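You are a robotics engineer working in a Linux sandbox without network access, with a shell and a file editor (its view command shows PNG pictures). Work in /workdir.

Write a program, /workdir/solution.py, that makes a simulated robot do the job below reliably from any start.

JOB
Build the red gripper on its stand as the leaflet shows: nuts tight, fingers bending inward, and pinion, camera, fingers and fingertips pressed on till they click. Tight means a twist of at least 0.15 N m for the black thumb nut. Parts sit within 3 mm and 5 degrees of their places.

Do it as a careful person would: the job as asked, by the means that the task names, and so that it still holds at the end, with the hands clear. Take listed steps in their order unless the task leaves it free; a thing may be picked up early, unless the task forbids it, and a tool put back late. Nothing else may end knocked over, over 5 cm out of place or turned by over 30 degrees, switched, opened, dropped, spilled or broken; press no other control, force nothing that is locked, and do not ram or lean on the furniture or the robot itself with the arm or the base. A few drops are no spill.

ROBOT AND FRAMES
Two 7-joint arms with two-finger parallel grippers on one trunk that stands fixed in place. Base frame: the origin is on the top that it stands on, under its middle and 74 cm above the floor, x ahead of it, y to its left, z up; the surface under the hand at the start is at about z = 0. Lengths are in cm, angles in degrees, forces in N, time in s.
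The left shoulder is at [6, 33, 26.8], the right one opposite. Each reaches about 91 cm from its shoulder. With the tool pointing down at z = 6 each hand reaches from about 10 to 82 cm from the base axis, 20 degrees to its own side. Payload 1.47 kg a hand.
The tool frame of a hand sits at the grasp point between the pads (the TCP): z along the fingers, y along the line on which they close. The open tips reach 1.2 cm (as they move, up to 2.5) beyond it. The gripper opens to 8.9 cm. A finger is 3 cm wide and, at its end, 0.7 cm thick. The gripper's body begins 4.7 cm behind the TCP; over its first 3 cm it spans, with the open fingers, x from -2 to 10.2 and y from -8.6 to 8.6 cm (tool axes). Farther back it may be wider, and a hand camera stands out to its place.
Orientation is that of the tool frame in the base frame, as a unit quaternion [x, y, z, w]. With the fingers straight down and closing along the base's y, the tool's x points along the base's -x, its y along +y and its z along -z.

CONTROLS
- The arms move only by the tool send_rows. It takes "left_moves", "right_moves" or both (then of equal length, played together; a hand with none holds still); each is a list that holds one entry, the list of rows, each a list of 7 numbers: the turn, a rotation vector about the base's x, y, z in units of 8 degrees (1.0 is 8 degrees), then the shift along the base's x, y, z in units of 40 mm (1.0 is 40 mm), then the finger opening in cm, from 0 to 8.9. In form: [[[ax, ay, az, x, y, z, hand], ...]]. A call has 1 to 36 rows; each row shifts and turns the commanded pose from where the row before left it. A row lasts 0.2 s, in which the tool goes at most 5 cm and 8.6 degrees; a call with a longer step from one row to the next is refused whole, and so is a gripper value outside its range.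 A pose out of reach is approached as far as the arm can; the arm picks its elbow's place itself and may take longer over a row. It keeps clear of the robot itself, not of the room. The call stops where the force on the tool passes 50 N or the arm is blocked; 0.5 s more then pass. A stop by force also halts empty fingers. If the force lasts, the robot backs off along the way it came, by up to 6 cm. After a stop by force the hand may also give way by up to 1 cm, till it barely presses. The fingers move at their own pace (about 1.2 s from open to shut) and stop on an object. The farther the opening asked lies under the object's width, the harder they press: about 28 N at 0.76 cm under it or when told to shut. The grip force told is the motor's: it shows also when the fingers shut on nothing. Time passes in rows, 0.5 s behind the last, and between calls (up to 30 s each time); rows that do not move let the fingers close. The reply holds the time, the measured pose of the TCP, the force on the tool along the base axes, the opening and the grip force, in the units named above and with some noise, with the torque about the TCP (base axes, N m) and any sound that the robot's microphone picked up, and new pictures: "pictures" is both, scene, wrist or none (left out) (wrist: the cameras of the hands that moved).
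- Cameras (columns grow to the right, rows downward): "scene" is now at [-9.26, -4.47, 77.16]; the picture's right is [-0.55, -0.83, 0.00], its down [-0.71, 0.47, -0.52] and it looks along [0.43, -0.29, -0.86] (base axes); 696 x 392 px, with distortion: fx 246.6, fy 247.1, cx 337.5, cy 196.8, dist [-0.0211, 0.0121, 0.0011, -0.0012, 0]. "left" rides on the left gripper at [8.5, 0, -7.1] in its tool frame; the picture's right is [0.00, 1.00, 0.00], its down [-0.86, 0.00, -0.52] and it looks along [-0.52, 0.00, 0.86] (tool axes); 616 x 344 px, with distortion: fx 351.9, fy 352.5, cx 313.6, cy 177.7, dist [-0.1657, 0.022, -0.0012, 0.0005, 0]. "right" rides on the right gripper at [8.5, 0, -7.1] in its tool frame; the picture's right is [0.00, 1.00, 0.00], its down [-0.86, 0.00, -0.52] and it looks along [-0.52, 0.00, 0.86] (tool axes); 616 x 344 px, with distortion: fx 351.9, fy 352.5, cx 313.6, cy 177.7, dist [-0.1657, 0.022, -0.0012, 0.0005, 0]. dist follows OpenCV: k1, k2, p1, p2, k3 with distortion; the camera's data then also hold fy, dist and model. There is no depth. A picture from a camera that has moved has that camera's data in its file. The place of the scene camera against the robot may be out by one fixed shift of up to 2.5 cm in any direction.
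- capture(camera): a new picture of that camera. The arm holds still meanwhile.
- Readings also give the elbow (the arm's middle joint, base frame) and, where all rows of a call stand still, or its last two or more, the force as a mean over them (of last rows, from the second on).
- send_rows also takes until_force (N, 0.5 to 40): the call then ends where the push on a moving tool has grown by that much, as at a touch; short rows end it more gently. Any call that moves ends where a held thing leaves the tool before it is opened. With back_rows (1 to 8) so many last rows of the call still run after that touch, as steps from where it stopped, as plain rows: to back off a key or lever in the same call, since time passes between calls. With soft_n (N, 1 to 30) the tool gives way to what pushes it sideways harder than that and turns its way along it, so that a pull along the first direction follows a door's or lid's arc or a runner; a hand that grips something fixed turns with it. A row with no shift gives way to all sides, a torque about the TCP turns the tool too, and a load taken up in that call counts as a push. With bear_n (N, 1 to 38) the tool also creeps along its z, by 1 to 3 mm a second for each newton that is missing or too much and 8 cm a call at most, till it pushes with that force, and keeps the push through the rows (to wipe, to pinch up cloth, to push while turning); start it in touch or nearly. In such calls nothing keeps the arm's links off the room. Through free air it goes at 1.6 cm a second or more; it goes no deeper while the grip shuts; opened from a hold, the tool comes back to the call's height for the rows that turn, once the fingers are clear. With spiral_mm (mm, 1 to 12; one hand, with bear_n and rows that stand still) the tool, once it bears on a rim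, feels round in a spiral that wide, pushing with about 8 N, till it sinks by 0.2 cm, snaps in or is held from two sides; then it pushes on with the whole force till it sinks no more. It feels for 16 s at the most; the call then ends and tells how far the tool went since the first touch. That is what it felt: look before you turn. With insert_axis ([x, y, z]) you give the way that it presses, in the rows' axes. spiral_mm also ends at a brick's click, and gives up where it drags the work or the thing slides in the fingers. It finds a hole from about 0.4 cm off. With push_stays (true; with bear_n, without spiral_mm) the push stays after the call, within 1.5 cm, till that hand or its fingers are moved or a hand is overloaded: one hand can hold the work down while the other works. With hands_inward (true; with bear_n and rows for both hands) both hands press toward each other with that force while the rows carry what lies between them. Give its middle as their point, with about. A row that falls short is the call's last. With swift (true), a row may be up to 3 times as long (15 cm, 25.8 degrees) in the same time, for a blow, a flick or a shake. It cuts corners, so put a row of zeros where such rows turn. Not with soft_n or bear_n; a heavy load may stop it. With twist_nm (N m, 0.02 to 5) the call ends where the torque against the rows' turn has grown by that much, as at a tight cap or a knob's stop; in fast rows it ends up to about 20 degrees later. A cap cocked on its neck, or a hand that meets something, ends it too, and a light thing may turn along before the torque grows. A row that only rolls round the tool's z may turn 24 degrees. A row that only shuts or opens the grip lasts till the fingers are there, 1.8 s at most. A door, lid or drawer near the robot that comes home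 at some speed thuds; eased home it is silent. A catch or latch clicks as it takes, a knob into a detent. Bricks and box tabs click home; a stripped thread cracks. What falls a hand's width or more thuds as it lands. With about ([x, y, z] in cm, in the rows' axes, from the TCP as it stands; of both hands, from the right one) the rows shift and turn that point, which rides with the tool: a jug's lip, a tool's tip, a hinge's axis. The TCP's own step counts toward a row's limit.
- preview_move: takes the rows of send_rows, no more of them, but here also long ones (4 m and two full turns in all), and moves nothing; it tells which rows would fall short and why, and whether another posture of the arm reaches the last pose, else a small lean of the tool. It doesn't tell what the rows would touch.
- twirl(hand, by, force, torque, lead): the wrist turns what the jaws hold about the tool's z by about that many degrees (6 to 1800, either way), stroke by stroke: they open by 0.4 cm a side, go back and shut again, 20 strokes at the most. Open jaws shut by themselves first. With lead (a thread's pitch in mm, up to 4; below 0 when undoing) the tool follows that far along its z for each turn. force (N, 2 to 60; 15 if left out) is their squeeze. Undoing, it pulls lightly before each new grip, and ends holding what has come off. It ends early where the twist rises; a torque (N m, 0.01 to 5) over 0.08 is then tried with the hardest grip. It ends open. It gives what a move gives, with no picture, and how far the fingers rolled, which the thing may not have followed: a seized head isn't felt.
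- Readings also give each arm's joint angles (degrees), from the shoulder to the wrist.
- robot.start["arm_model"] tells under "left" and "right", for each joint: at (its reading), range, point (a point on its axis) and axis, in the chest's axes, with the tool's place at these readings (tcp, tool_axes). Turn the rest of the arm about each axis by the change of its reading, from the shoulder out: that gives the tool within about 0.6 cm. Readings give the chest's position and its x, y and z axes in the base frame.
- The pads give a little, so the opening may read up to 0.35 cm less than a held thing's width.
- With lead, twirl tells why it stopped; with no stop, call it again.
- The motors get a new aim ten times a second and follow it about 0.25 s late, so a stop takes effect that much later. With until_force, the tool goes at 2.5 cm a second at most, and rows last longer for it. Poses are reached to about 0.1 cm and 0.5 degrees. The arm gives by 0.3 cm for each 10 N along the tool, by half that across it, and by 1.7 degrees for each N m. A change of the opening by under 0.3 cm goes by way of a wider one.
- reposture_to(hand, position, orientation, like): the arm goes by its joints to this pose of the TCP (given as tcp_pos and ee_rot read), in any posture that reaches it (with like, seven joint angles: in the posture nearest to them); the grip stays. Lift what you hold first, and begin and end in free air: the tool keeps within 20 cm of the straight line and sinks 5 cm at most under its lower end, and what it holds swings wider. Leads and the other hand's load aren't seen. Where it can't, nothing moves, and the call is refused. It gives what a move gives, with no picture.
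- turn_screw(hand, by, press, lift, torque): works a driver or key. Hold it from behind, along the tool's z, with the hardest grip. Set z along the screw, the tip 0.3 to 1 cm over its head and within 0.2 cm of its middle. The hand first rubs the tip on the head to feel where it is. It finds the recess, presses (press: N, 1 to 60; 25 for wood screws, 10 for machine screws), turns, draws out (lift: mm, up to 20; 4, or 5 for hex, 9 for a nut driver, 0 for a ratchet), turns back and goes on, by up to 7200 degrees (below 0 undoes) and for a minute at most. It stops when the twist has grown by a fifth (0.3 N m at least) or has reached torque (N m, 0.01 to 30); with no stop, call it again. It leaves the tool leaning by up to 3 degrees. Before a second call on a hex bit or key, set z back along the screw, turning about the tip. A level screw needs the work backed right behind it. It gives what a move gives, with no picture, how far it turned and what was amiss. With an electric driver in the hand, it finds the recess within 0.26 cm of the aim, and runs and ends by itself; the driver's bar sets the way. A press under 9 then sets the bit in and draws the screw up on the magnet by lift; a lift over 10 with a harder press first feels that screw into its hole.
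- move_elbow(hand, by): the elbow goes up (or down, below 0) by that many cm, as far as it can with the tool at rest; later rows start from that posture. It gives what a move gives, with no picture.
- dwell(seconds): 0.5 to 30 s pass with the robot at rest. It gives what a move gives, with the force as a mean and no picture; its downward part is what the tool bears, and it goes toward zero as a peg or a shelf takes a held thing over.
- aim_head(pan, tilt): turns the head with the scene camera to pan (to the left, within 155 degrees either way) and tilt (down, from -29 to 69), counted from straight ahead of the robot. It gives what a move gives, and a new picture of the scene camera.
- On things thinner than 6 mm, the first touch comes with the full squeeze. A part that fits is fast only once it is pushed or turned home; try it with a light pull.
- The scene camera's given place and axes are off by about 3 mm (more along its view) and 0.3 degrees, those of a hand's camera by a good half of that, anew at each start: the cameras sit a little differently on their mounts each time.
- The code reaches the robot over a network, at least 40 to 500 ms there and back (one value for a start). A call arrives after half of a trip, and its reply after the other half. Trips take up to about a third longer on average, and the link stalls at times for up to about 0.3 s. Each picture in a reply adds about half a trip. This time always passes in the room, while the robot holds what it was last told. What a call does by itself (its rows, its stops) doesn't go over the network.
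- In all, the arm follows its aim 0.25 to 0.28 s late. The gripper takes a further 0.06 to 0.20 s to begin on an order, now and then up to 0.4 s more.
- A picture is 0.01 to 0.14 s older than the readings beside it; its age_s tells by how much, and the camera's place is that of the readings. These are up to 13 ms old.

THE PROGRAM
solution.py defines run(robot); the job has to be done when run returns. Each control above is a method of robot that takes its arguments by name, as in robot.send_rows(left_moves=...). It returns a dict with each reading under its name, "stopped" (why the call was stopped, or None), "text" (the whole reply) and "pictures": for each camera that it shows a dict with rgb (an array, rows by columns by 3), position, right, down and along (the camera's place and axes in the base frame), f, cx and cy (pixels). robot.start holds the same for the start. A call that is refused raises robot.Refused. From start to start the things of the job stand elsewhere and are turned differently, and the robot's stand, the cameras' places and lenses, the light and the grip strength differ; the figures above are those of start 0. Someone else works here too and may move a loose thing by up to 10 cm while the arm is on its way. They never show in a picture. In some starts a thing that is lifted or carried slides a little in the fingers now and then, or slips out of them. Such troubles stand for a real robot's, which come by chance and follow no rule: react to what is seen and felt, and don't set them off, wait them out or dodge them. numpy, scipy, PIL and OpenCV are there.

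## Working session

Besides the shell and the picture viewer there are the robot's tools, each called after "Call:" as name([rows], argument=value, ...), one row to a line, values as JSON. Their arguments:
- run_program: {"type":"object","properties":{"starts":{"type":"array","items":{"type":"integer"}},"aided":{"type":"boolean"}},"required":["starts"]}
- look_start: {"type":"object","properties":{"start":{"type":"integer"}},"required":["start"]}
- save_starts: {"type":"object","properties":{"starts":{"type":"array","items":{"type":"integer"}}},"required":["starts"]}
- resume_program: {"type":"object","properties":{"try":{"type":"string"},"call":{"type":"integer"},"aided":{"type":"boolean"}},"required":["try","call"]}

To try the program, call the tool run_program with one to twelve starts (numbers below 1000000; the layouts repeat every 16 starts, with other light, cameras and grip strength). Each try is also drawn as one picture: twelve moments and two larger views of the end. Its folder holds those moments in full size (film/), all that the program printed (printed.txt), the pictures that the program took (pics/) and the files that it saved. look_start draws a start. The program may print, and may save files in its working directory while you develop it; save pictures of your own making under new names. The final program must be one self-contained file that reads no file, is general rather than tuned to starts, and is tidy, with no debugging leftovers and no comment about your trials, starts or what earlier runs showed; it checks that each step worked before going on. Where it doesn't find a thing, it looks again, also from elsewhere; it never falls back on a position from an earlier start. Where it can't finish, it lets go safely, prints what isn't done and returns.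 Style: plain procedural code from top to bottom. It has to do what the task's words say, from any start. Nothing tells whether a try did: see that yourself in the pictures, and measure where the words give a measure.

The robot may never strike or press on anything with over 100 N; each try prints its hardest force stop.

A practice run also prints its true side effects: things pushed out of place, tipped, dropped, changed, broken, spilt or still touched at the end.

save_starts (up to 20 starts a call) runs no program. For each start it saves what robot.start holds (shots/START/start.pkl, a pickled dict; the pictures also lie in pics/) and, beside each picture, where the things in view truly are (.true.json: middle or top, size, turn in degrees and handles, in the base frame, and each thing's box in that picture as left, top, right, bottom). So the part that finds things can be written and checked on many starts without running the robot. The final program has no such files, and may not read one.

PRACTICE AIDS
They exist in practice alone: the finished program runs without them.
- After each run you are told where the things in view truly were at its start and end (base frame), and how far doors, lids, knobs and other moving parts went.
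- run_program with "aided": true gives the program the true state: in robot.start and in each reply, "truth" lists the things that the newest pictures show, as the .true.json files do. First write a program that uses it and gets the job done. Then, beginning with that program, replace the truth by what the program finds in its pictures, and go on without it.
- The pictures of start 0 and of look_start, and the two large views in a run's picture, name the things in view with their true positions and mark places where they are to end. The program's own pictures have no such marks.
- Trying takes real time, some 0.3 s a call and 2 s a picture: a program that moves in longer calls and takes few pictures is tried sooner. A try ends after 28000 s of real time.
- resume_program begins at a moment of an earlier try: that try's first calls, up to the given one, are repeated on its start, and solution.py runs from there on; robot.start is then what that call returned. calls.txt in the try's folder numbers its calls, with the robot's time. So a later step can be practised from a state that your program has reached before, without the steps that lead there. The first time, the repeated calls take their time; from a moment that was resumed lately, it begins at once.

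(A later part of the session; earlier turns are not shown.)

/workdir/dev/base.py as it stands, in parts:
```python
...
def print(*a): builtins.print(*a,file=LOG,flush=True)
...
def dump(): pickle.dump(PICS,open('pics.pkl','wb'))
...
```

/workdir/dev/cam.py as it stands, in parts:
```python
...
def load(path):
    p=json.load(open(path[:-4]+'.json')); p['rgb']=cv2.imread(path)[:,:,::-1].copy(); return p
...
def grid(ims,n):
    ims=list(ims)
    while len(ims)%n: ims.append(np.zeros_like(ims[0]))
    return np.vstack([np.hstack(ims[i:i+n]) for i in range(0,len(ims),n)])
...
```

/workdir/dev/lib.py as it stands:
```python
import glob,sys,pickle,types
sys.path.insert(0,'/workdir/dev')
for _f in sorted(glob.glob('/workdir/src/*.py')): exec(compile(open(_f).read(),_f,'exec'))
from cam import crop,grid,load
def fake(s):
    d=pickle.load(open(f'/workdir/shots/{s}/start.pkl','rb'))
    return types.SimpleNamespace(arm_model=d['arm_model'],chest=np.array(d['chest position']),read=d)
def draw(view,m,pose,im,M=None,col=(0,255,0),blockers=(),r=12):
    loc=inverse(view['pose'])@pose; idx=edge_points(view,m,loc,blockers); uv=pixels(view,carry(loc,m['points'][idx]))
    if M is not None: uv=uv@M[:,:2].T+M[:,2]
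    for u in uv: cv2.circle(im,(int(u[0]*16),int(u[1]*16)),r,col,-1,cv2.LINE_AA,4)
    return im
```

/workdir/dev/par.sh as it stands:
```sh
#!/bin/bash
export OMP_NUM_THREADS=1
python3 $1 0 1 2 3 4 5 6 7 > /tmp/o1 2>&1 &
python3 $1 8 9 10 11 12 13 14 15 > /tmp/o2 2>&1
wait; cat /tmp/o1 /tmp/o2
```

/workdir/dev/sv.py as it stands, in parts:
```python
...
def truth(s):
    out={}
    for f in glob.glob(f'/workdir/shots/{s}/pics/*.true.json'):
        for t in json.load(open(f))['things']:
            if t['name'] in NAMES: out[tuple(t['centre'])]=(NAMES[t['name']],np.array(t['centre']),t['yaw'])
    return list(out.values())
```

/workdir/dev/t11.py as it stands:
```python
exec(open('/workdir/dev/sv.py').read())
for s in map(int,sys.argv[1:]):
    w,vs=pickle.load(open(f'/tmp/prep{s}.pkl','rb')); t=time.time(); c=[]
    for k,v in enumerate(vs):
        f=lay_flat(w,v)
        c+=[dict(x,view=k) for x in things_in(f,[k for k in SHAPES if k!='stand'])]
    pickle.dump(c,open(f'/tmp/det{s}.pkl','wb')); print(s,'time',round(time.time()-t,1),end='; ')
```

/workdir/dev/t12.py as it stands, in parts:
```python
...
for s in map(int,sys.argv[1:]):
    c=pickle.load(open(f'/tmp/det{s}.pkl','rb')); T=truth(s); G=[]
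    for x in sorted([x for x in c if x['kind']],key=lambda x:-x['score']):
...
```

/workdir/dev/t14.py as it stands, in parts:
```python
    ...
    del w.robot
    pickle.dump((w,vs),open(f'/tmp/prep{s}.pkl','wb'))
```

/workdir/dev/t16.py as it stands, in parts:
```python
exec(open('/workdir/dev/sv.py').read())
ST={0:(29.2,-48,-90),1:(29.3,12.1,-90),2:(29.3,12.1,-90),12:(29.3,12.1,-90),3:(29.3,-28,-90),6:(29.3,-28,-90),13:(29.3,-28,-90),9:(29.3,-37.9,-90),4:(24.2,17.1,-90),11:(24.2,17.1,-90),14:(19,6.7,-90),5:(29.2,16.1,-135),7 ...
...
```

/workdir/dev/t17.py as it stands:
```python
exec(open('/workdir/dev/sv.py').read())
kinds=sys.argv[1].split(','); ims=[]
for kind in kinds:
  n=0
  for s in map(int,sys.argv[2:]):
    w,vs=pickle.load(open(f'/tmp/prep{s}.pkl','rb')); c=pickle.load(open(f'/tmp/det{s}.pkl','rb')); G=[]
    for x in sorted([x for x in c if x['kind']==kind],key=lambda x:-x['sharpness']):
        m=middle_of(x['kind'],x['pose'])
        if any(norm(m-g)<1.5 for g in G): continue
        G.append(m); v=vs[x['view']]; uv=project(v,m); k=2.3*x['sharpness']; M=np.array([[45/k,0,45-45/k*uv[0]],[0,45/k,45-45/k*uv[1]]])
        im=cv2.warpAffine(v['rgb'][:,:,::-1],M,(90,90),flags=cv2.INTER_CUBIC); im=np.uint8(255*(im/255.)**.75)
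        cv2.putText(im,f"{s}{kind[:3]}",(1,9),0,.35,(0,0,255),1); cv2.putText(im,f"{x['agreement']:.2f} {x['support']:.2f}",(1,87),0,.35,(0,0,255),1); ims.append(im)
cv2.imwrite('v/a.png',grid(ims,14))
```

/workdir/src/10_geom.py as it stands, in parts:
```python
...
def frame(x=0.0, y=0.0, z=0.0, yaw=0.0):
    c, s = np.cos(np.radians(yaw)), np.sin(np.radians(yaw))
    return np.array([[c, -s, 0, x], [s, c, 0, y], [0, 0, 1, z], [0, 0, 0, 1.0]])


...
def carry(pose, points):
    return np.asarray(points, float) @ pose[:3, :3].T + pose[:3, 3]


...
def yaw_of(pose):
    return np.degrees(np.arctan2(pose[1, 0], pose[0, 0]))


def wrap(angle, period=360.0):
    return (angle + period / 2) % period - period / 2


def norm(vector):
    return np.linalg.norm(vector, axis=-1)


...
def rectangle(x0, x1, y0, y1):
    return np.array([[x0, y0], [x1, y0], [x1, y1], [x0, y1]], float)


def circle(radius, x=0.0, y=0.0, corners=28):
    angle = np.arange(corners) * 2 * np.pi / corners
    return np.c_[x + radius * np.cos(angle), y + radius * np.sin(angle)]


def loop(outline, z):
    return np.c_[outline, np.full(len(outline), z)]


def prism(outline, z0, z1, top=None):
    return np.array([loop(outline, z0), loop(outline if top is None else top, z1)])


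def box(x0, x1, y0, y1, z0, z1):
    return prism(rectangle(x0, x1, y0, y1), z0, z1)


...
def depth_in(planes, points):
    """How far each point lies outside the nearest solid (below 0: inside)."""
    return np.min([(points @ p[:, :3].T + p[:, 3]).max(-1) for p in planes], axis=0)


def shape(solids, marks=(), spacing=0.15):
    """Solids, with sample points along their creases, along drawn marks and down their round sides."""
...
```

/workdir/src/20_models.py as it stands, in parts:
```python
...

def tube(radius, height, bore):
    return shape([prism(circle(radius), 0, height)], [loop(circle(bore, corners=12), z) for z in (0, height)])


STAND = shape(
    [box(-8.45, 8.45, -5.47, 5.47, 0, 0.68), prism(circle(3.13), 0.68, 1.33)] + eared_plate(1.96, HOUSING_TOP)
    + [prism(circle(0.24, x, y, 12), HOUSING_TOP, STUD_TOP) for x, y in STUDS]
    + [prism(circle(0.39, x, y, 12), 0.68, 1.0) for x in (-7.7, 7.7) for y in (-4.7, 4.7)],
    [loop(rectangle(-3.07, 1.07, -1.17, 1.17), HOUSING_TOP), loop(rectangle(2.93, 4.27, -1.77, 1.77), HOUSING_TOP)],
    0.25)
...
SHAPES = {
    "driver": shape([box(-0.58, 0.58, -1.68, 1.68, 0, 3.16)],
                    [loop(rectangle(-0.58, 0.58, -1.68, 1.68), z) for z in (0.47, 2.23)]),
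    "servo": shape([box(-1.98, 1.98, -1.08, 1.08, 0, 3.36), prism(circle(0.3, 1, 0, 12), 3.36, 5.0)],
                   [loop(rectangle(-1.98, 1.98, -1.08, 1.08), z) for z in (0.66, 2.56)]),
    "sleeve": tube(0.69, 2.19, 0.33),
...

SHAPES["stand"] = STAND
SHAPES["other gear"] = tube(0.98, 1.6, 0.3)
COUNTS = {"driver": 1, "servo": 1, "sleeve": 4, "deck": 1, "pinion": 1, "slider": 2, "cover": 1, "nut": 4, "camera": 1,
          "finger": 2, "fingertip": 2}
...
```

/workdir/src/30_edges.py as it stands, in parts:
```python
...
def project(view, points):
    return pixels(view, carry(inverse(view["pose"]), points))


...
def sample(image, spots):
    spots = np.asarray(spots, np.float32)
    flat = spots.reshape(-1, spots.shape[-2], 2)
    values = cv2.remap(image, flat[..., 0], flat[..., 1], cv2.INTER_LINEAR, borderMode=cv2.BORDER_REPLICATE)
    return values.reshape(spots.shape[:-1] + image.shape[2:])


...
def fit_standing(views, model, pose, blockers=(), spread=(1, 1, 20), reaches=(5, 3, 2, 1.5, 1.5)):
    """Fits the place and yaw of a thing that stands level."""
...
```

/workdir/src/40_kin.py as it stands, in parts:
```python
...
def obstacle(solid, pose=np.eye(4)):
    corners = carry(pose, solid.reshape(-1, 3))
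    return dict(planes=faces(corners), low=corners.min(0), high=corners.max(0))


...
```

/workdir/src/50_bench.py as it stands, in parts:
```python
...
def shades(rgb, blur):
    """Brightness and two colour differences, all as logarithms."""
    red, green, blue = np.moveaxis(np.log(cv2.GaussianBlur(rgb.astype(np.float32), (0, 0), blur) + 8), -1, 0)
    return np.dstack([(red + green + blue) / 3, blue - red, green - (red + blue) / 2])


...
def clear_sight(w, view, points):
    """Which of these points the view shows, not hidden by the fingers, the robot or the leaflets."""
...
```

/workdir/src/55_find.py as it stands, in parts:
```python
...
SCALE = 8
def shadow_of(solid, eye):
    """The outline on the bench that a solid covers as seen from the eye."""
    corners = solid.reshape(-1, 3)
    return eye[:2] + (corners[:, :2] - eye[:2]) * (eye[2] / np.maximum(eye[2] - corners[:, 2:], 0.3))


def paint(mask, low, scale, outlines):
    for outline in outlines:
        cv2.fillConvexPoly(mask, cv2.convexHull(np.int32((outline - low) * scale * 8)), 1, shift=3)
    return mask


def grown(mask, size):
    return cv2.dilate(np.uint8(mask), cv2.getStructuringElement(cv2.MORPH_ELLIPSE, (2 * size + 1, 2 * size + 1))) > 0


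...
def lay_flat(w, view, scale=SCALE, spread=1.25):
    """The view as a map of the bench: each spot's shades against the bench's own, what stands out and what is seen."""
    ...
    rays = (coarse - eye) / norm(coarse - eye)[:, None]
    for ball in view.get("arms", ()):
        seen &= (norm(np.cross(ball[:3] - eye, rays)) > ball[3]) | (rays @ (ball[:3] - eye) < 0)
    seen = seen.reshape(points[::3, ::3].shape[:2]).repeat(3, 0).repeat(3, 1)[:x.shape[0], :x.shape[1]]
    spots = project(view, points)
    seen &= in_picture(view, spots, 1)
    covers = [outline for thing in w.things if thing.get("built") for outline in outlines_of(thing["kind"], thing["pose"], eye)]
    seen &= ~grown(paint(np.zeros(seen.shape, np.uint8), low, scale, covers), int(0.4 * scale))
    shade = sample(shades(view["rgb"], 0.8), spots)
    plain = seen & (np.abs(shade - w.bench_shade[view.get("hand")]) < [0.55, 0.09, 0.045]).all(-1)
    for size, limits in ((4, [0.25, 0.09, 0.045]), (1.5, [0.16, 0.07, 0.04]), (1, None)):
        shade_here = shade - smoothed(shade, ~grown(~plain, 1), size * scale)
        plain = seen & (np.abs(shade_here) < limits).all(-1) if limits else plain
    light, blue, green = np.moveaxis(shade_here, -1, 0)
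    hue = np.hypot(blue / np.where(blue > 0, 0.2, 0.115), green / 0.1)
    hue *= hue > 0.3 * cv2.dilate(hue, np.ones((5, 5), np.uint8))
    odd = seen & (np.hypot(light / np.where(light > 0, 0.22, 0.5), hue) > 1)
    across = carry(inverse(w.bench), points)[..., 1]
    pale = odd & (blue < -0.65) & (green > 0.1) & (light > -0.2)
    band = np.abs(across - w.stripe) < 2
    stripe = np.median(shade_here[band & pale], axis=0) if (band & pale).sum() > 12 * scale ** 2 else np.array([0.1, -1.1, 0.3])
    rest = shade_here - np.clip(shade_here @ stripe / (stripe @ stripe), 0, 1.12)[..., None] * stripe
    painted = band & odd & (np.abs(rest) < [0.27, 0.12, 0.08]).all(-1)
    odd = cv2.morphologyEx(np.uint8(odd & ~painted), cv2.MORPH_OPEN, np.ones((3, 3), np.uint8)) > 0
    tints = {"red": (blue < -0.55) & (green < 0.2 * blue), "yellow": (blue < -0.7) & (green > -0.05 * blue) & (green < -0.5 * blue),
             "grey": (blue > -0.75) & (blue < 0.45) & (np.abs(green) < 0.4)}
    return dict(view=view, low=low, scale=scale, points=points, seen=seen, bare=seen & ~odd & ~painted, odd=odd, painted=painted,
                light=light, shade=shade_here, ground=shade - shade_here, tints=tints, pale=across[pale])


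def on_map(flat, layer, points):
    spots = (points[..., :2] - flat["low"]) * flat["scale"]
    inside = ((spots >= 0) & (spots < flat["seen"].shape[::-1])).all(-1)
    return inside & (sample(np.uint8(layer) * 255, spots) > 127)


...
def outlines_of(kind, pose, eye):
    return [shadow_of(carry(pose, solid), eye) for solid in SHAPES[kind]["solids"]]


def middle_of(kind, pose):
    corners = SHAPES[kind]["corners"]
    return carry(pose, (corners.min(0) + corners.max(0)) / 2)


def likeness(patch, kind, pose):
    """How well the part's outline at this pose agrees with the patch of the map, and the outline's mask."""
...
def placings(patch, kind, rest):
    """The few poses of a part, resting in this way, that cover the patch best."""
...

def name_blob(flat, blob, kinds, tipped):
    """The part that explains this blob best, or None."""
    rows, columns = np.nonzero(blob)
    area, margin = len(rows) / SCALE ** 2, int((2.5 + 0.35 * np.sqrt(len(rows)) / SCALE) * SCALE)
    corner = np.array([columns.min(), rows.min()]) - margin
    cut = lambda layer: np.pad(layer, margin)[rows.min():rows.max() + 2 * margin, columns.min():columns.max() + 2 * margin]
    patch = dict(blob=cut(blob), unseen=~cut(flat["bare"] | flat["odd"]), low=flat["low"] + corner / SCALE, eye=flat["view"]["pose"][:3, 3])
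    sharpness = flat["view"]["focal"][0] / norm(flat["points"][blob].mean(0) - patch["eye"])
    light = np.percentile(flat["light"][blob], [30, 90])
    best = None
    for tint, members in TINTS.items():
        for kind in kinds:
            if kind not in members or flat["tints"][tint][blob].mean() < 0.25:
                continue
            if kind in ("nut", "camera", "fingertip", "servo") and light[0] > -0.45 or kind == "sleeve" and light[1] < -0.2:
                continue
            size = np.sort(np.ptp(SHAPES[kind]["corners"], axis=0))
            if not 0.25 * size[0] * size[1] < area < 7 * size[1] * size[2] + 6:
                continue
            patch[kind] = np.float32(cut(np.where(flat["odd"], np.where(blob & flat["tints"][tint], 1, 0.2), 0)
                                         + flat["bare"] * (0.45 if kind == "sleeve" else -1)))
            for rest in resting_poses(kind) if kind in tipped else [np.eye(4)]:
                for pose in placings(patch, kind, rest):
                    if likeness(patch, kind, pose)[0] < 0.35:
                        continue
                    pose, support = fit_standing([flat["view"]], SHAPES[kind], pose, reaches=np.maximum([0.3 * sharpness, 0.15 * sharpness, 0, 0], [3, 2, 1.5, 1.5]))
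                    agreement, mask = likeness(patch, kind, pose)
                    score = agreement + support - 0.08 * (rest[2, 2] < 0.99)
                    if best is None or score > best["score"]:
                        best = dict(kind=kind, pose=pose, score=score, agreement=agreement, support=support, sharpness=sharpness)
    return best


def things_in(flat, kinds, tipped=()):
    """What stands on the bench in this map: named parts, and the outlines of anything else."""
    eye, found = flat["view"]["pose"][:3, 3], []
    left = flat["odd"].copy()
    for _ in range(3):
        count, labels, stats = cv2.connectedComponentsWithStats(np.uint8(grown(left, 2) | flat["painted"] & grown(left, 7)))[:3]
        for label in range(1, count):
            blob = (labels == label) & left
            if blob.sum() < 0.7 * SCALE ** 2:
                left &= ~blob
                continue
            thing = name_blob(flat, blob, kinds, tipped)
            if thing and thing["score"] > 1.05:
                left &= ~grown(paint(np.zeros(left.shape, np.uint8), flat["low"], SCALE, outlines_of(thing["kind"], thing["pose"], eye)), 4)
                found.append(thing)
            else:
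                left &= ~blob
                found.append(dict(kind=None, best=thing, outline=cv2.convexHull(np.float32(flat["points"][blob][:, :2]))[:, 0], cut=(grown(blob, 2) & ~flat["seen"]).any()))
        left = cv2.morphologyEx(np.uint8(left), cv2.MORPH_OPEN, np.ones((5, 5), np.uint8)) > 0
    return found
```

View /workdir/v/a.png

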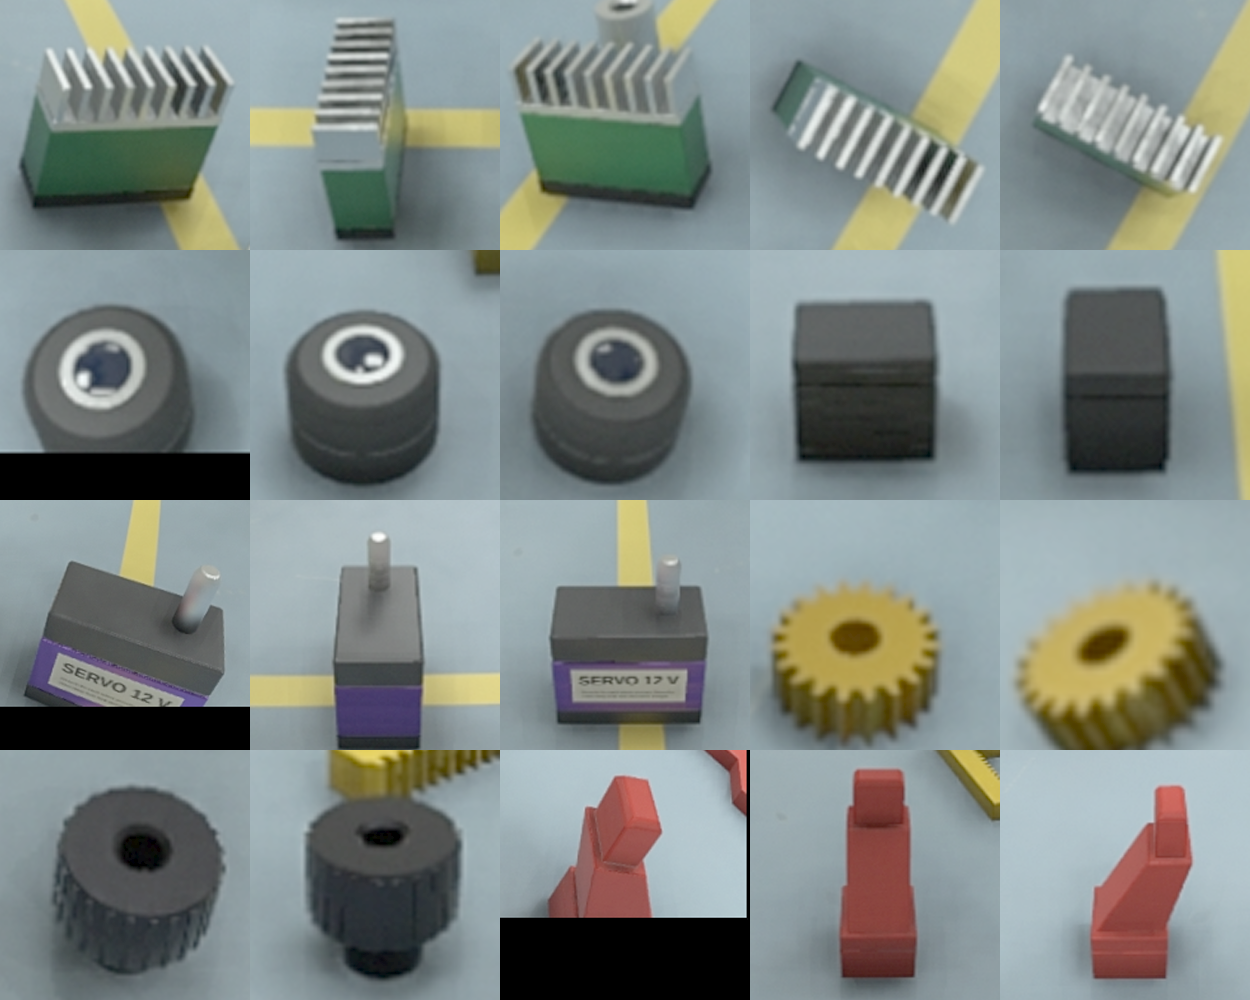

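```bash
cd /workdir && python3 - <<'E'
s=open('src/20_models.py').read()
a=s.index('\n\nSHAPES["stand"] = STAND')
s=s[:a].rstrip()[:-1].rstrip()+'''
    "brass nut": shape([prism(circle(0.55), 0, 0.7), prism(circle(0.97), 0.7, 1.7)], [ring(0.3, 1.7)]),
    "stand": STAND,
}
SHAPES["driver"]["weights"][SHAPES["driver"]["points"][:, 2] > 2.4] *= 0.3
COUNTS = {"driver": 1, "servo": 1, "sleeve": 4, "deck": 1, "pinion": 1, "slider": 2, "cover": 1, "nut": 4, "camera": 1,
          "finger": 2, "fingertip": 2}
ROUND = ("sleeve", "pinion", "nut", "camera", "brass nut")
TWO_WAY = ("driver", "deck", "cover", "fingertip")
TINTS = {"driver": ("green", "grey"), "servo": ("purple", "dark"), "sleeve": ("grey",), "deck": ("grey",),
         "pinion": ("yellow",), "slider": ("yellow",), "cover": ("red",), "nut": ("dark",), "camera": ("grey",),
         "finger": ("red",), "fingertip": ("dark",), "brass nut": ("yellow",)}
# Two rings on a part's top, and the bounds of how much brighter the first is than the second.
CONTRASTS = {"nut": [(ring(0.62, 1.96), ring(0.08, 1.96), 0.12, 9), (ring(0.55, 1.96), ring(0.8, 1.96), -0.25, 0.25)],
             "camera": [(ring(0.47, 1.53), ring(0.88, 1.53), 0.45, 9)],
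             "sleeve": [(ring(0.5, 2.19), ring(0.08, 2.19), 0.2, 9), (ring(0.5, 2.19), ring(0.95, 2.19), -0.25, 0.9)],
             "fingertip": [(ring(0.5, 1.98), ring(0.08, 1.98), -0.1, 0.1)]}
'''
s=s.replace('''def tube(radius''','''def ring(radius, z):
    return loop(circle(radius, corners=12), z)


def tube(radius''')
open('src/20_models.py','w').write(s)
s=open('src/55_find.py').read()
a=s.index('    tints = {"red"'); b=s.index('    return dict(view=view')
s=s[:a]+'''    grey = (blue > -0.5) & (blue < 0.2) & (np.abs(green + 0.03) < 0.18)
    tints = {"red": (blue < -0.55) & (green < 0.2 * blue), "yellow": (blue < -0.55) & (green > -0.08 * blue) & (green < -0.6 * blue),
             "green": (green > 0.14) & (blue > -1.5 * green), "purple": (green < -0.15) & (blue > -0.1), "grey": grey, "dark": grey & (light < -0.2)}
'''+s[b:]
a=s.index('    light = np.percentile(flat["light"]'); b=s.index('def things_in')
s=s[:a]+'''    best = None
    for kind in kinds:
        tinted = np.any([flat["tints"][tint] for tint in TINTS[kind]], axis=0)
        size = np.sort(np.ptp(SHAPES[kind]["corners"], axis=0))
        if tinted[blob].mean() < 0.25 or not 0.25 * size[0] * size[1] < area < 7 * size[1] * size[2] + 6:
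            continue
        patch[kind] = np.float32(cut(np.where(flat["odd"], np.where(blob & tinted, 1, 0.1), 0)
                                     + flat["bare"] * (0.45 if kind == "sleeve" else -1)))
        for rest in resting_poses(kind) if kind in tipped else [np.eye(4)]:
            for pose in placings(patch, kind, rest):
                if likeness(patch, kind, pose)[0] < 0.35:
                    continue
                pose, support = fit_standing([flat["view"]], SHAPES[kind], pose, reaches=np.maximum([0.3 * sharpness, 0.15 * sharpness, 0, 0], [3, 2, 1.5, 1.5]))
                agreement, mask = likeness(patch, kind, pose)
                marks = markings(flat, kind, pose)
                score = agreement + support + marks - 0.08 * (rest[2, 2] < 0.99)
                if best is None or score > best["score"]:
                    best = dict(kind=kind, pose=pose, score=score, agreement=agreement, support=support, sharpness=sharpness, marks=marks)
    return best


'''+s[b:]
s=s.replace('def name_blob(','''def markings(flat, kind, pose):
    """Above 0 where the picture shows the marks that set this part apart from others of its size, below 0 where not."""
    view, eye = flat["view"], flat["view"]["pose"][:3, 3]
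    light = lambda points: sample(view["light"], project(view, carry(pose, points)))
    tinted = lambda tint, points: on_map(flat, flat["tints"][tint], shadow_of(carry(pose, points), eye)).mean()
    if pose[2, 2] < 0.99:
        return 0.0
    steps = [(np.median(light(first)) - np.median(light(second)), low, high) for first, second, low, high in CONTRASTS.get(kind, ())]
    if steps:
        return 0.2 * (kind == "camera") - sum(min(0.6, 4 * max(0, low - step, step - high)) for step, low, high in steps)
    if kind == "pinion":
        teeth = np.abs(np.fft.rfft(light(loop(circle(0.96, corners=96), 0.86))))[16:25].max() / 48
        return min(0.25, 3 * teeth - 0.1)
    if kind == "driver":
        fins = np.abs(np.fft.rfft(light(np.linspace([0, -1.6, 3.16], [0, 1.6, 3.16], 48))))[7:10].max() / 24
        sides = max(tinted("green", np.linspace([x, -1.4, 1.2], [x, 1.4, 1.2], 9)) for x in (-0.58, 0.58))
        return min(0.25, 3 * fins + 0.7 * sides - 0.45)
    if kind == "servo":
        return -0.3 * (tinted("dark", loop(rectangle(-1.5, 0, -0.7, 0.7), 3.36)) < 1)
    return 0.0


def name_blob(''')
s=s.replace('shade = sample(shades(view["rgb"], 0.8), spots)','shade = sample(shades(view["rgb"], 0.8), spots)\n    view["light"] = shades(view["rgb"], 0.4)[..., 0].copy()')
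open('src/55_find.py','w').write(s)
E
sed -i 's/{x\[.agreement.\]:.2f} {x\[.support.\]:.2f}/{x["agreement"]*100:.0f} {x["support"]*100:.0f} {x["marks"]*100:.0f}/' dev/t17.py
dev/par.sh dev/t11.py;  python3 dev/t17.py nut,camera,fingertip,driver,servo 0 1 3 5 6 8 10 13 14 15
```

```text
0 time 12.0; 1 time 11.1; 2 time 10.4; 3 time 12.6; 4 time 10.2; 5 time 8.7; 6 time 11.9; 7 time 9.9; 8 time 8.5; 9 time 12.6; 10 time 13.0; 11 time 10.2; 12 time 11.0; 13 time 11.0; 14 time 10.1; 15 time 8.4; 
```

View /workdir/v/a.png

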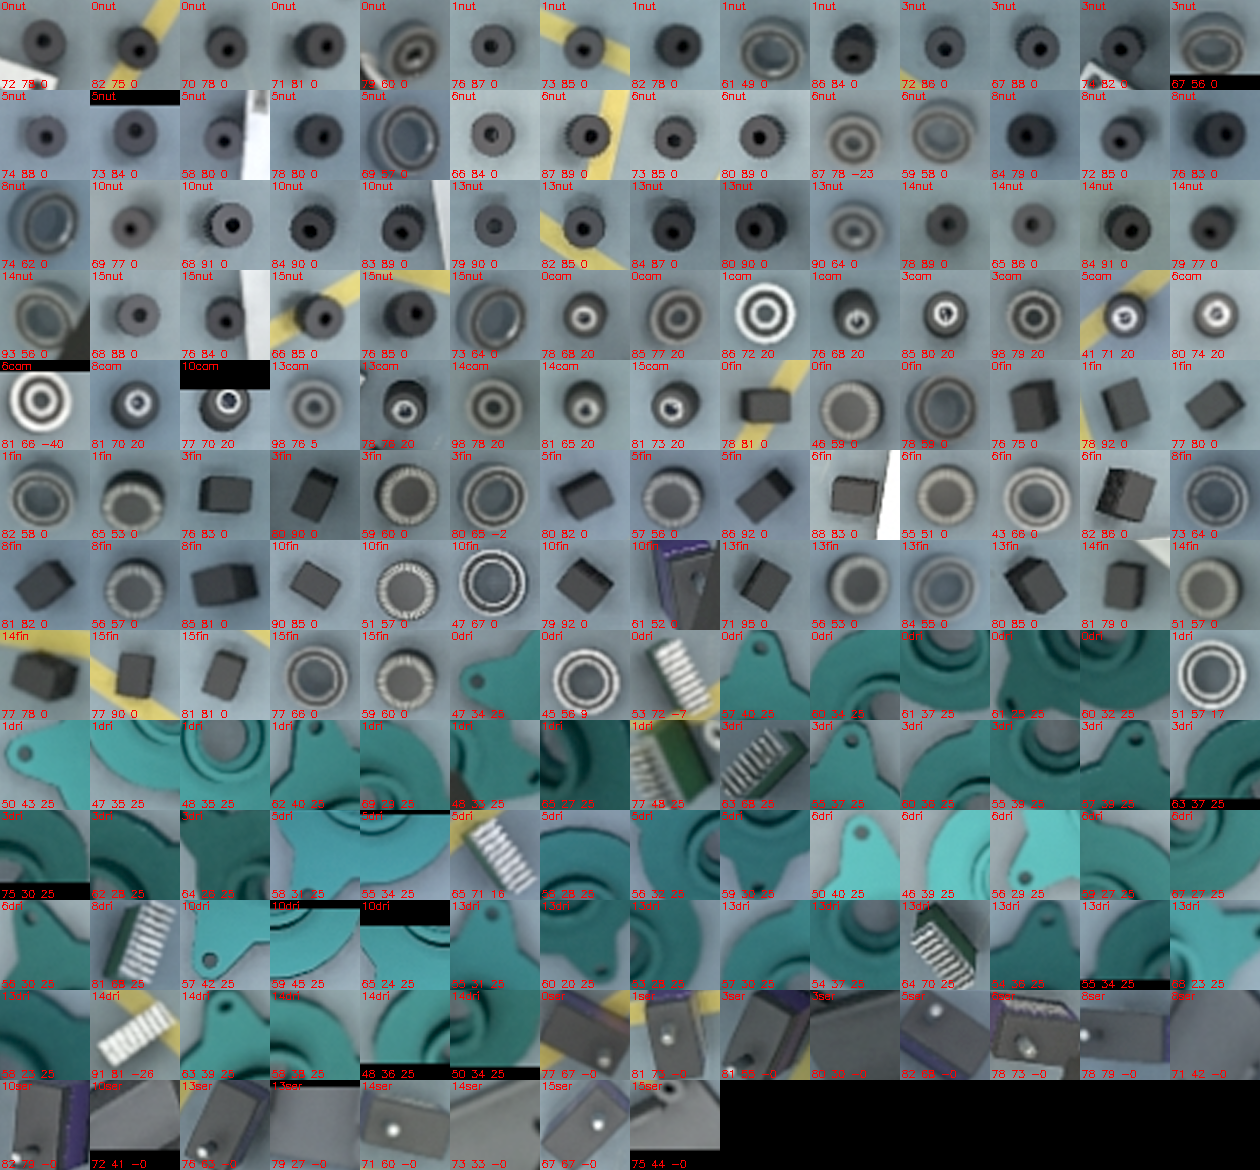

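```bash
cd /workdir && python3 - <<'E'
s=open('src/20_models.py').read()
s=s.replace('''"camera": [(ring(0.47, 1.53), ring(0.88, 1.53), 0.45, 9)],''','''"camera": [(ring(0.47, 1.53), ring(0.85, 1.53), 0.55, 9), (ring(0.98, 1.45), ring(0.85, 1.53), -9, 0.08)],''')
open('src/20_models.py','w').write(s)
s=open('src/55_find.py').read()
s=s.replace('''        return min(0.25, 3 * fins + 0.7 * sides - 0.45)''','''        return min(0.25, 3 * fins + 0.7 * sides - 0.2) - tinted("green", np.linspace([0, -1.4, 3.16], [0, 1.4, 3.16], 9))''')
s=s.replace('''score = agreement + support + marks - 0.08 * (rest[2, 2] < 0.99)''','''score = 0.5 * agreement + support + marks - 0.08 * (rest[2, 2] < 0.99)''')
a=s.index('def things_in')
s=s[:a]+'''def cover_of(flat, kind, pose):
    """The spots of the map that a part at this pose covers."""
    outlines = outlines_of(kind, pose, flat["view"]["pose"][:3, 3])
    return paint(np.zeros(flat["odd"].shape, np.uint8), flat["low"], flat["scale"], outlines) > 0


def parts_in(flat, tipped=()):
    """The parts that this map shows."""
    found, left = [], flat["odd"].copy()
    for _ in range(3):
        count, labels = cv2.connectedComponents(np.uint8(grown(left, 2) | flat["painted"] & grown(left, 7)))
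        for label in range(1, count):
            blob = (labels == label) & left
            part = name_blob(flat, blob, TINTS, tipped) if blob.sum() > 0.7 * SCALE ** 2 else None
            if part and part["score"] > 0.85 and part["support"] > 0.4:
                left &= ~grown(cover_of(flat, part["kind"], part["pose"]), 4)
                found.append(part)
            else:
                left &= ~blob
        left = cv2.morphologyEx(np.uint8(left), cv2.MORPH_OPEN, np.ones((5, 5), np.uint8)) > 0
    return found


# ---------------------------------------------------------------- keeping track of what is where

GRID = np.dstack([*np.mgrid[-80:110:0.5, -120:120:0.5], np.zeros((380, 480))])


def add_thing(w, thing):
    thing["obstacles"] = [obstacle(solid, thing["pose"]) for solid in SHAPES[thing["kind"]]["solids"]]
    w.things = [other for other in w.things if other is not thing] + [thing]
    return thing


def forget(w, thing):
    w.things = [other for other in w.things if other is not thing]


def note_clutter(w, flat):
    """Marks on the ground map where the bench is bare (-1) and where something unnamed stands (1)."""
    named = np.any([cover_of(flat, thing["kind"], thing["pose"]) for thing in w.things], axis=0)
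    strange = cv2.morphologyEx(np.uint8(flat["odd"] & ~grown(named, 5)), cv2.MORPH_OPEN, np.ones((5, 5), np.uint8))
    count, labels = cv2.connectedComponents(np.uint8(on_map(flat, strange, GRID)))
    for label in range(1, count):
        blob = labels == label
        w.ground[blob & (w.ground == 0) if (w.ground[blob] > 0).any() else blob] = 1
    w.ground[on_map(flat, (flat["bare"] | flat["painted"]) & ~grown(strange, 1) | named, GRID)] = -1
    count, labels, stats = cv2.connectedComponentsWithStats(np.uint8(w.ground > 0))[:3]
    w.clutter = []
    for label in np.flatnonzero(stats[1:, cv2.CC_STAT_AREA] > 2) + 1:
        middle, size, yaw = cv2.minAreaRect(np.float32(GRID[labels == label][:, :2]))
        length, width = np.array(size) / 2 + 0.4
        w.clutter.append(obstacle(box(-length, length, -width, width, 0, min(10, 2.4 * min(length, width))), frame(*middle, 0, yaw)))


def notice(w, view, tipped=()):
    """Brings the list of loose things up to date with this view; returns the parts that it shows."""
    flat = lay_flat(w, view)
    for thing in [thing for thing in w.things if not thing.get("built")]:
        cover = cover_of(flat, thing["kind"], thing["pose"])
        whole = clear_sight(w, view, carry(thing["pose"], SHAPES[thing["kind"]]["corners"])).mean() > 0.6
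        if whole and cover.any() and flat["odd"][cover].mean() < 0.15 and (flat["bare"] | flat["painted"])[cover].mean() > 0.6:
            forget(w, thing)
    found = parts_in(flat, tipped)
    for part in found:
        part["merit"] = part["score"] + 0.025 * min(part["sharpness"], 20)
        inside = carry(part["pose"], SHAPES[part["kind"]]["points"]) * [1, 1, 0.3] + [0, 0, 0.2]
        rivals = [thing for thing in w.things if not thing.get("built")
                  and (norm((middle_of(thing["kind"], thing["pose"]) - middle_of(part["kind"], part["pose"]))[:2]) < 1.4
                       or (depth_in([solid["planes"] for solid in thing["obstacles"]], inside) < 0).mean() > 0.2)]
        if all(part["merit"] > thing["merit"] - 0.3 * (part["sharpness"] > 14 and thing["kind"] == part["kind"]) for thing in rivals):
            for thing in rivals:
                forget(w, thing)
            add_thing(w, part)
    note_clutter(w, flat)
    return [part for part in found if "obstacles" in part]
'''
open('src/55_find.py','w').write(s)
E
cat > dev/t11.py <<'E'
exec(open('/workdir/dev/sv.py').read())
for s in map(int,sys.argv[1:]):
    w,vs=pickle.load(open(f'/tmp/prep{s}.pkl','rb')); t=time.time(); c=[]; w.ground=np.zeros(GRID.shape[:2],np.int8)
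    for k,v in enumerate(vs):
        for x in notice(w,v): x['view']=k
    pickle.dump(w,open(f'/tmp/det{s}.pkl','wb')); T=truth(s); out=f'{s} t{time.time()-t:.0f} c{len(w.clutter)} '
    for kind,n in COUNTS.items():
        L=sorted([x for x in w.things if x['kind']==kind],key=lambda x:-x['score'])
        if len(L)<n: out+=f' MISSING {kind}'
        elif len(L)>n and L[n-1]['score']-L[n]['score']<.15: out+=f" close {kind} {L[n-1]['score']:.2f}/{L[n]['score']:.2f}"
        for t in T:
            if t[0]==kind and not any(norm(middle_of(kind,x['pose'])[:2]-t[1][:2])<.8 and (kind in ROUND or abs(wrap(t[2]-yaw_of(x['pose']),180 if kind in TWO_WAY else 360))<8) for x in L[:n]): out+=f' WRONG {kind}{t[1][:2]}'
    print(out)
E
cat > dev/t17.py <<'E'
exec(open('/workdir/dev/sv.py').read())
kinds=sys.argv[1].split(','); ims=[]; D={s:(pickle.load(open(f'/tmp/det{s}.pkl','rb')),pickle.load(open(f'/tmp/prep{s}.pkl','rb'))[1]) for s in map(int,sys.argv[2:])}
for kind in kinds:
  for s,(w,vs) in D.items():
    for x in sorted([x for x in w.things if x['kind']==kind],key=lambda x:-x['score']):
        m=middle_of(x['kind'],x['pose']); v=vs[x['view']]; uv=project(v,m); k=2.3*x['sharpness']; M=np.array([[45/k,0,45-45/k*uv[0]],[0,45/k,45-45/k*uv[1]]])
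        im=cv2.warpAffine(v['rgb'][:,:,::-1],M,(90,90),flags=cv2.INTER_CUBIC); im=np.uint8(255*(im/255.)**.75)
        cv2.putText(im,f"{s}{kind[:3]}",(1,9),0,.35,(0,0,255),1); cv2.putText(im,f"{x['agreement']*100:.0f} {x['support']*100:.0f} {x['marks']*100:.0f}",(1,87),0,.35,(0,0,255),1); ims.append(im)
cv2.imwrite('v/a.png',grid(ims,14))
E
dev/par.sh dev/t11.py; python3 dev/t17.py camera,driver,pinion,sleeve $(seq 0 15)
```

```text
0 t13 c13  close driver 1.16/1.03 close sleeve 1.05/0.91 WRONG sleeve[ 17. -25.] close camera 1.35/1.28
1 t11 c12  close driver 1.11/1.08 MISSING sleeve
2 t10 c16  MISSING sleeve WRONG sleeve[19.4 11.1]
3 t12 c13  close sleeve 0.99/0.97 WRONG sleeve[ 38.1 -20.7] WRONG sleeve[ 38.4 -24.2] MISSING nut WRONG nut[ 23.2 -34. ] close camera 1.48/1.42
4 t10 c13  MISSING sleeve close camera 1.46/1.36
5 t9 c13 
6 t12 c15  MISSING driver WRONG driver[ 21.4 -14.6] close sleeve 1.07/1.06 WRONG sleeve[ 7.  -3.3]
7 t10 c12  MISSING sleeve WRONG sleeve[65.3 22.7] MISSING pinion WRONG pinion[43.6 37.9]
8 t9 c5  MISSING sleeve WRONG sleeve[20.9 16.5] MISSING pinion WRONG pinion[33.4 33.5] MISSING nut WRONG nut[25.3  7. ]
9 t12 c12 
10 t12 c16  WRONG driver[24.1 25.3] WRONG sleeve[44.9 25.4] WRONG slider[49.7 18.4]
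11 t10 c14  MISSING sleeve WRONG sleeve[26.  56.6] MISSING nut WRONG nut[30.7 11.3]
12 t10 c17  MISSING sleeve close camera 1.36/1.34
13 t11 c10  close sleeve 1.04/0.97 WRONG sleeve[19.5 -6.4]
14 t10 c20  MISSING pinion close camera 1.33/1.25
15 t8 c6  MISSING driver WRONG driver[35.3 24. ]
```

View /workdir/v/a.png

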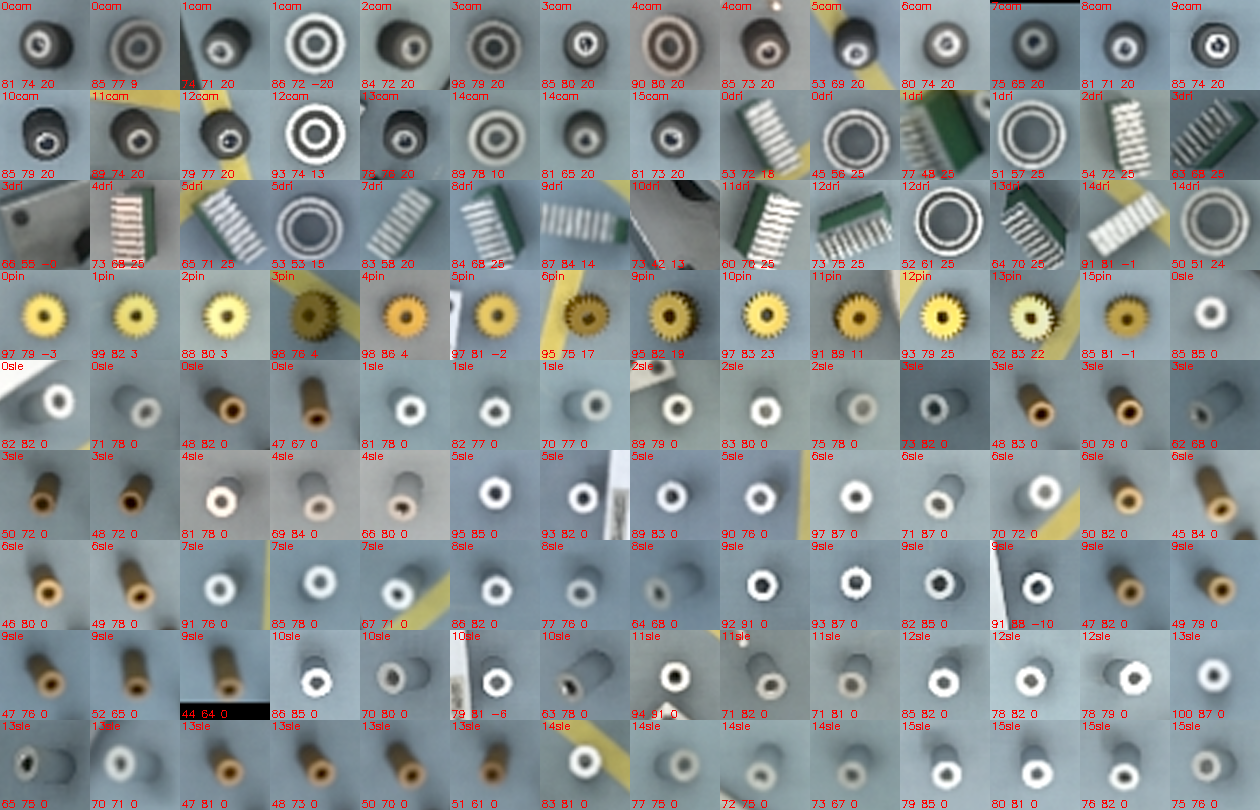

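```bash
cd /workdir && cat > dev/t18.py <<'E'
exec(open('/workdir/dev/sv.py').read())
items=eval(sys.argv[1]); rows=[]
for s,kind,p in items:
    w,vs=pickle.load(open(f'/tmp/prep{s}.pkl','rb')); P=np.array([*p,.8]); c=[]
    for v in sorted(vs,key=lambda v:norm(v['pose'][:3,3]-P)):
        if clear_sight(w,v,P[None])[0] and len(c)<3:
            f=lay_flat(w,v); sp=(shadow_of(P,v['pose'][:3,3])[0]-f['low'])*8; M=np.array([[2,0,55-2*sp[0]],[0,2,55-2*sp[1]]])
            rgb=sample(v['rgb'][:,:,::-1].copy(),project(v,f['points'])); t=np.any([f['tints'][x] for x in TINTS[kind]],0)
            m=np.dstack([f['bare']*120+f['painted']*200,(f['odd']&t)*255,f['odd']*255]).astype(np.uint8)
            im=np.hstack([cv2.warpAffine(a,M,(110,110)) for a in(rgb,m)])
            lab=cv2.connectedComponents(np.uint8(grown(f['odd'],2)|f['painted']&grown(f['odd'],7)))[1]; near=f['odd']&(norm(f['points'][...,:2]-(sp/8+f['low']))<1.2)
            if near.any():
                blob=(lab==np.bincount(lab[near]).argmax())&f['odd']
                for j,ks in enumerate(([kind],TINTS)):
                    x=name_blob(f,blob,ks,())
                    cv2.putText(im,f"{x['kind'][:5]} {x['agreement']*100:.0f} {x['support']*100:.0f} {x['marks']*100:.0f}" if x else f'none {blob.sum()/64:.1f}',(1,10+96*j),0,.4,(0,0,255),1)
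            c.append(im)
    c=(c+[np.zeros((110,220,3),np.uint8)]*3)[:3]; rows.append(np.hstack(c))
cv2.imwrite('v/a.png',grid(rows,2))
E
python3 dev/t18.py "[(0,'sleeve',(17,-25)),(2,'sleeve',(19.4,11.1)),(3,'sleeve',(38.1,-20.7)),(3,'nut',(23.2,-34)),(6,'driver',(21.4,-14.6)),(6,'sleeve',(7,-3.3)),(7,'sleeve',(65.3,22.7)),(7,'pinion',(43.6,37.9)),(8,'sleeve',(20.9,16.5)),(8,'pinion',(33.4,33.5)),(8,'nut',(25.3,7)),(10,'driver',(24.1,25.3)),(10,'sleeve',(44.9,25.4)),(10,'slider',(49.7,18.4)),(11,'sleeve',(26,56.6)),(11,'nut',(30.7,11.3)),(13,'sleeve',(19.5,-6.4)),(15,'driver',(35.3,24))]"
```

```text
(no output)
```

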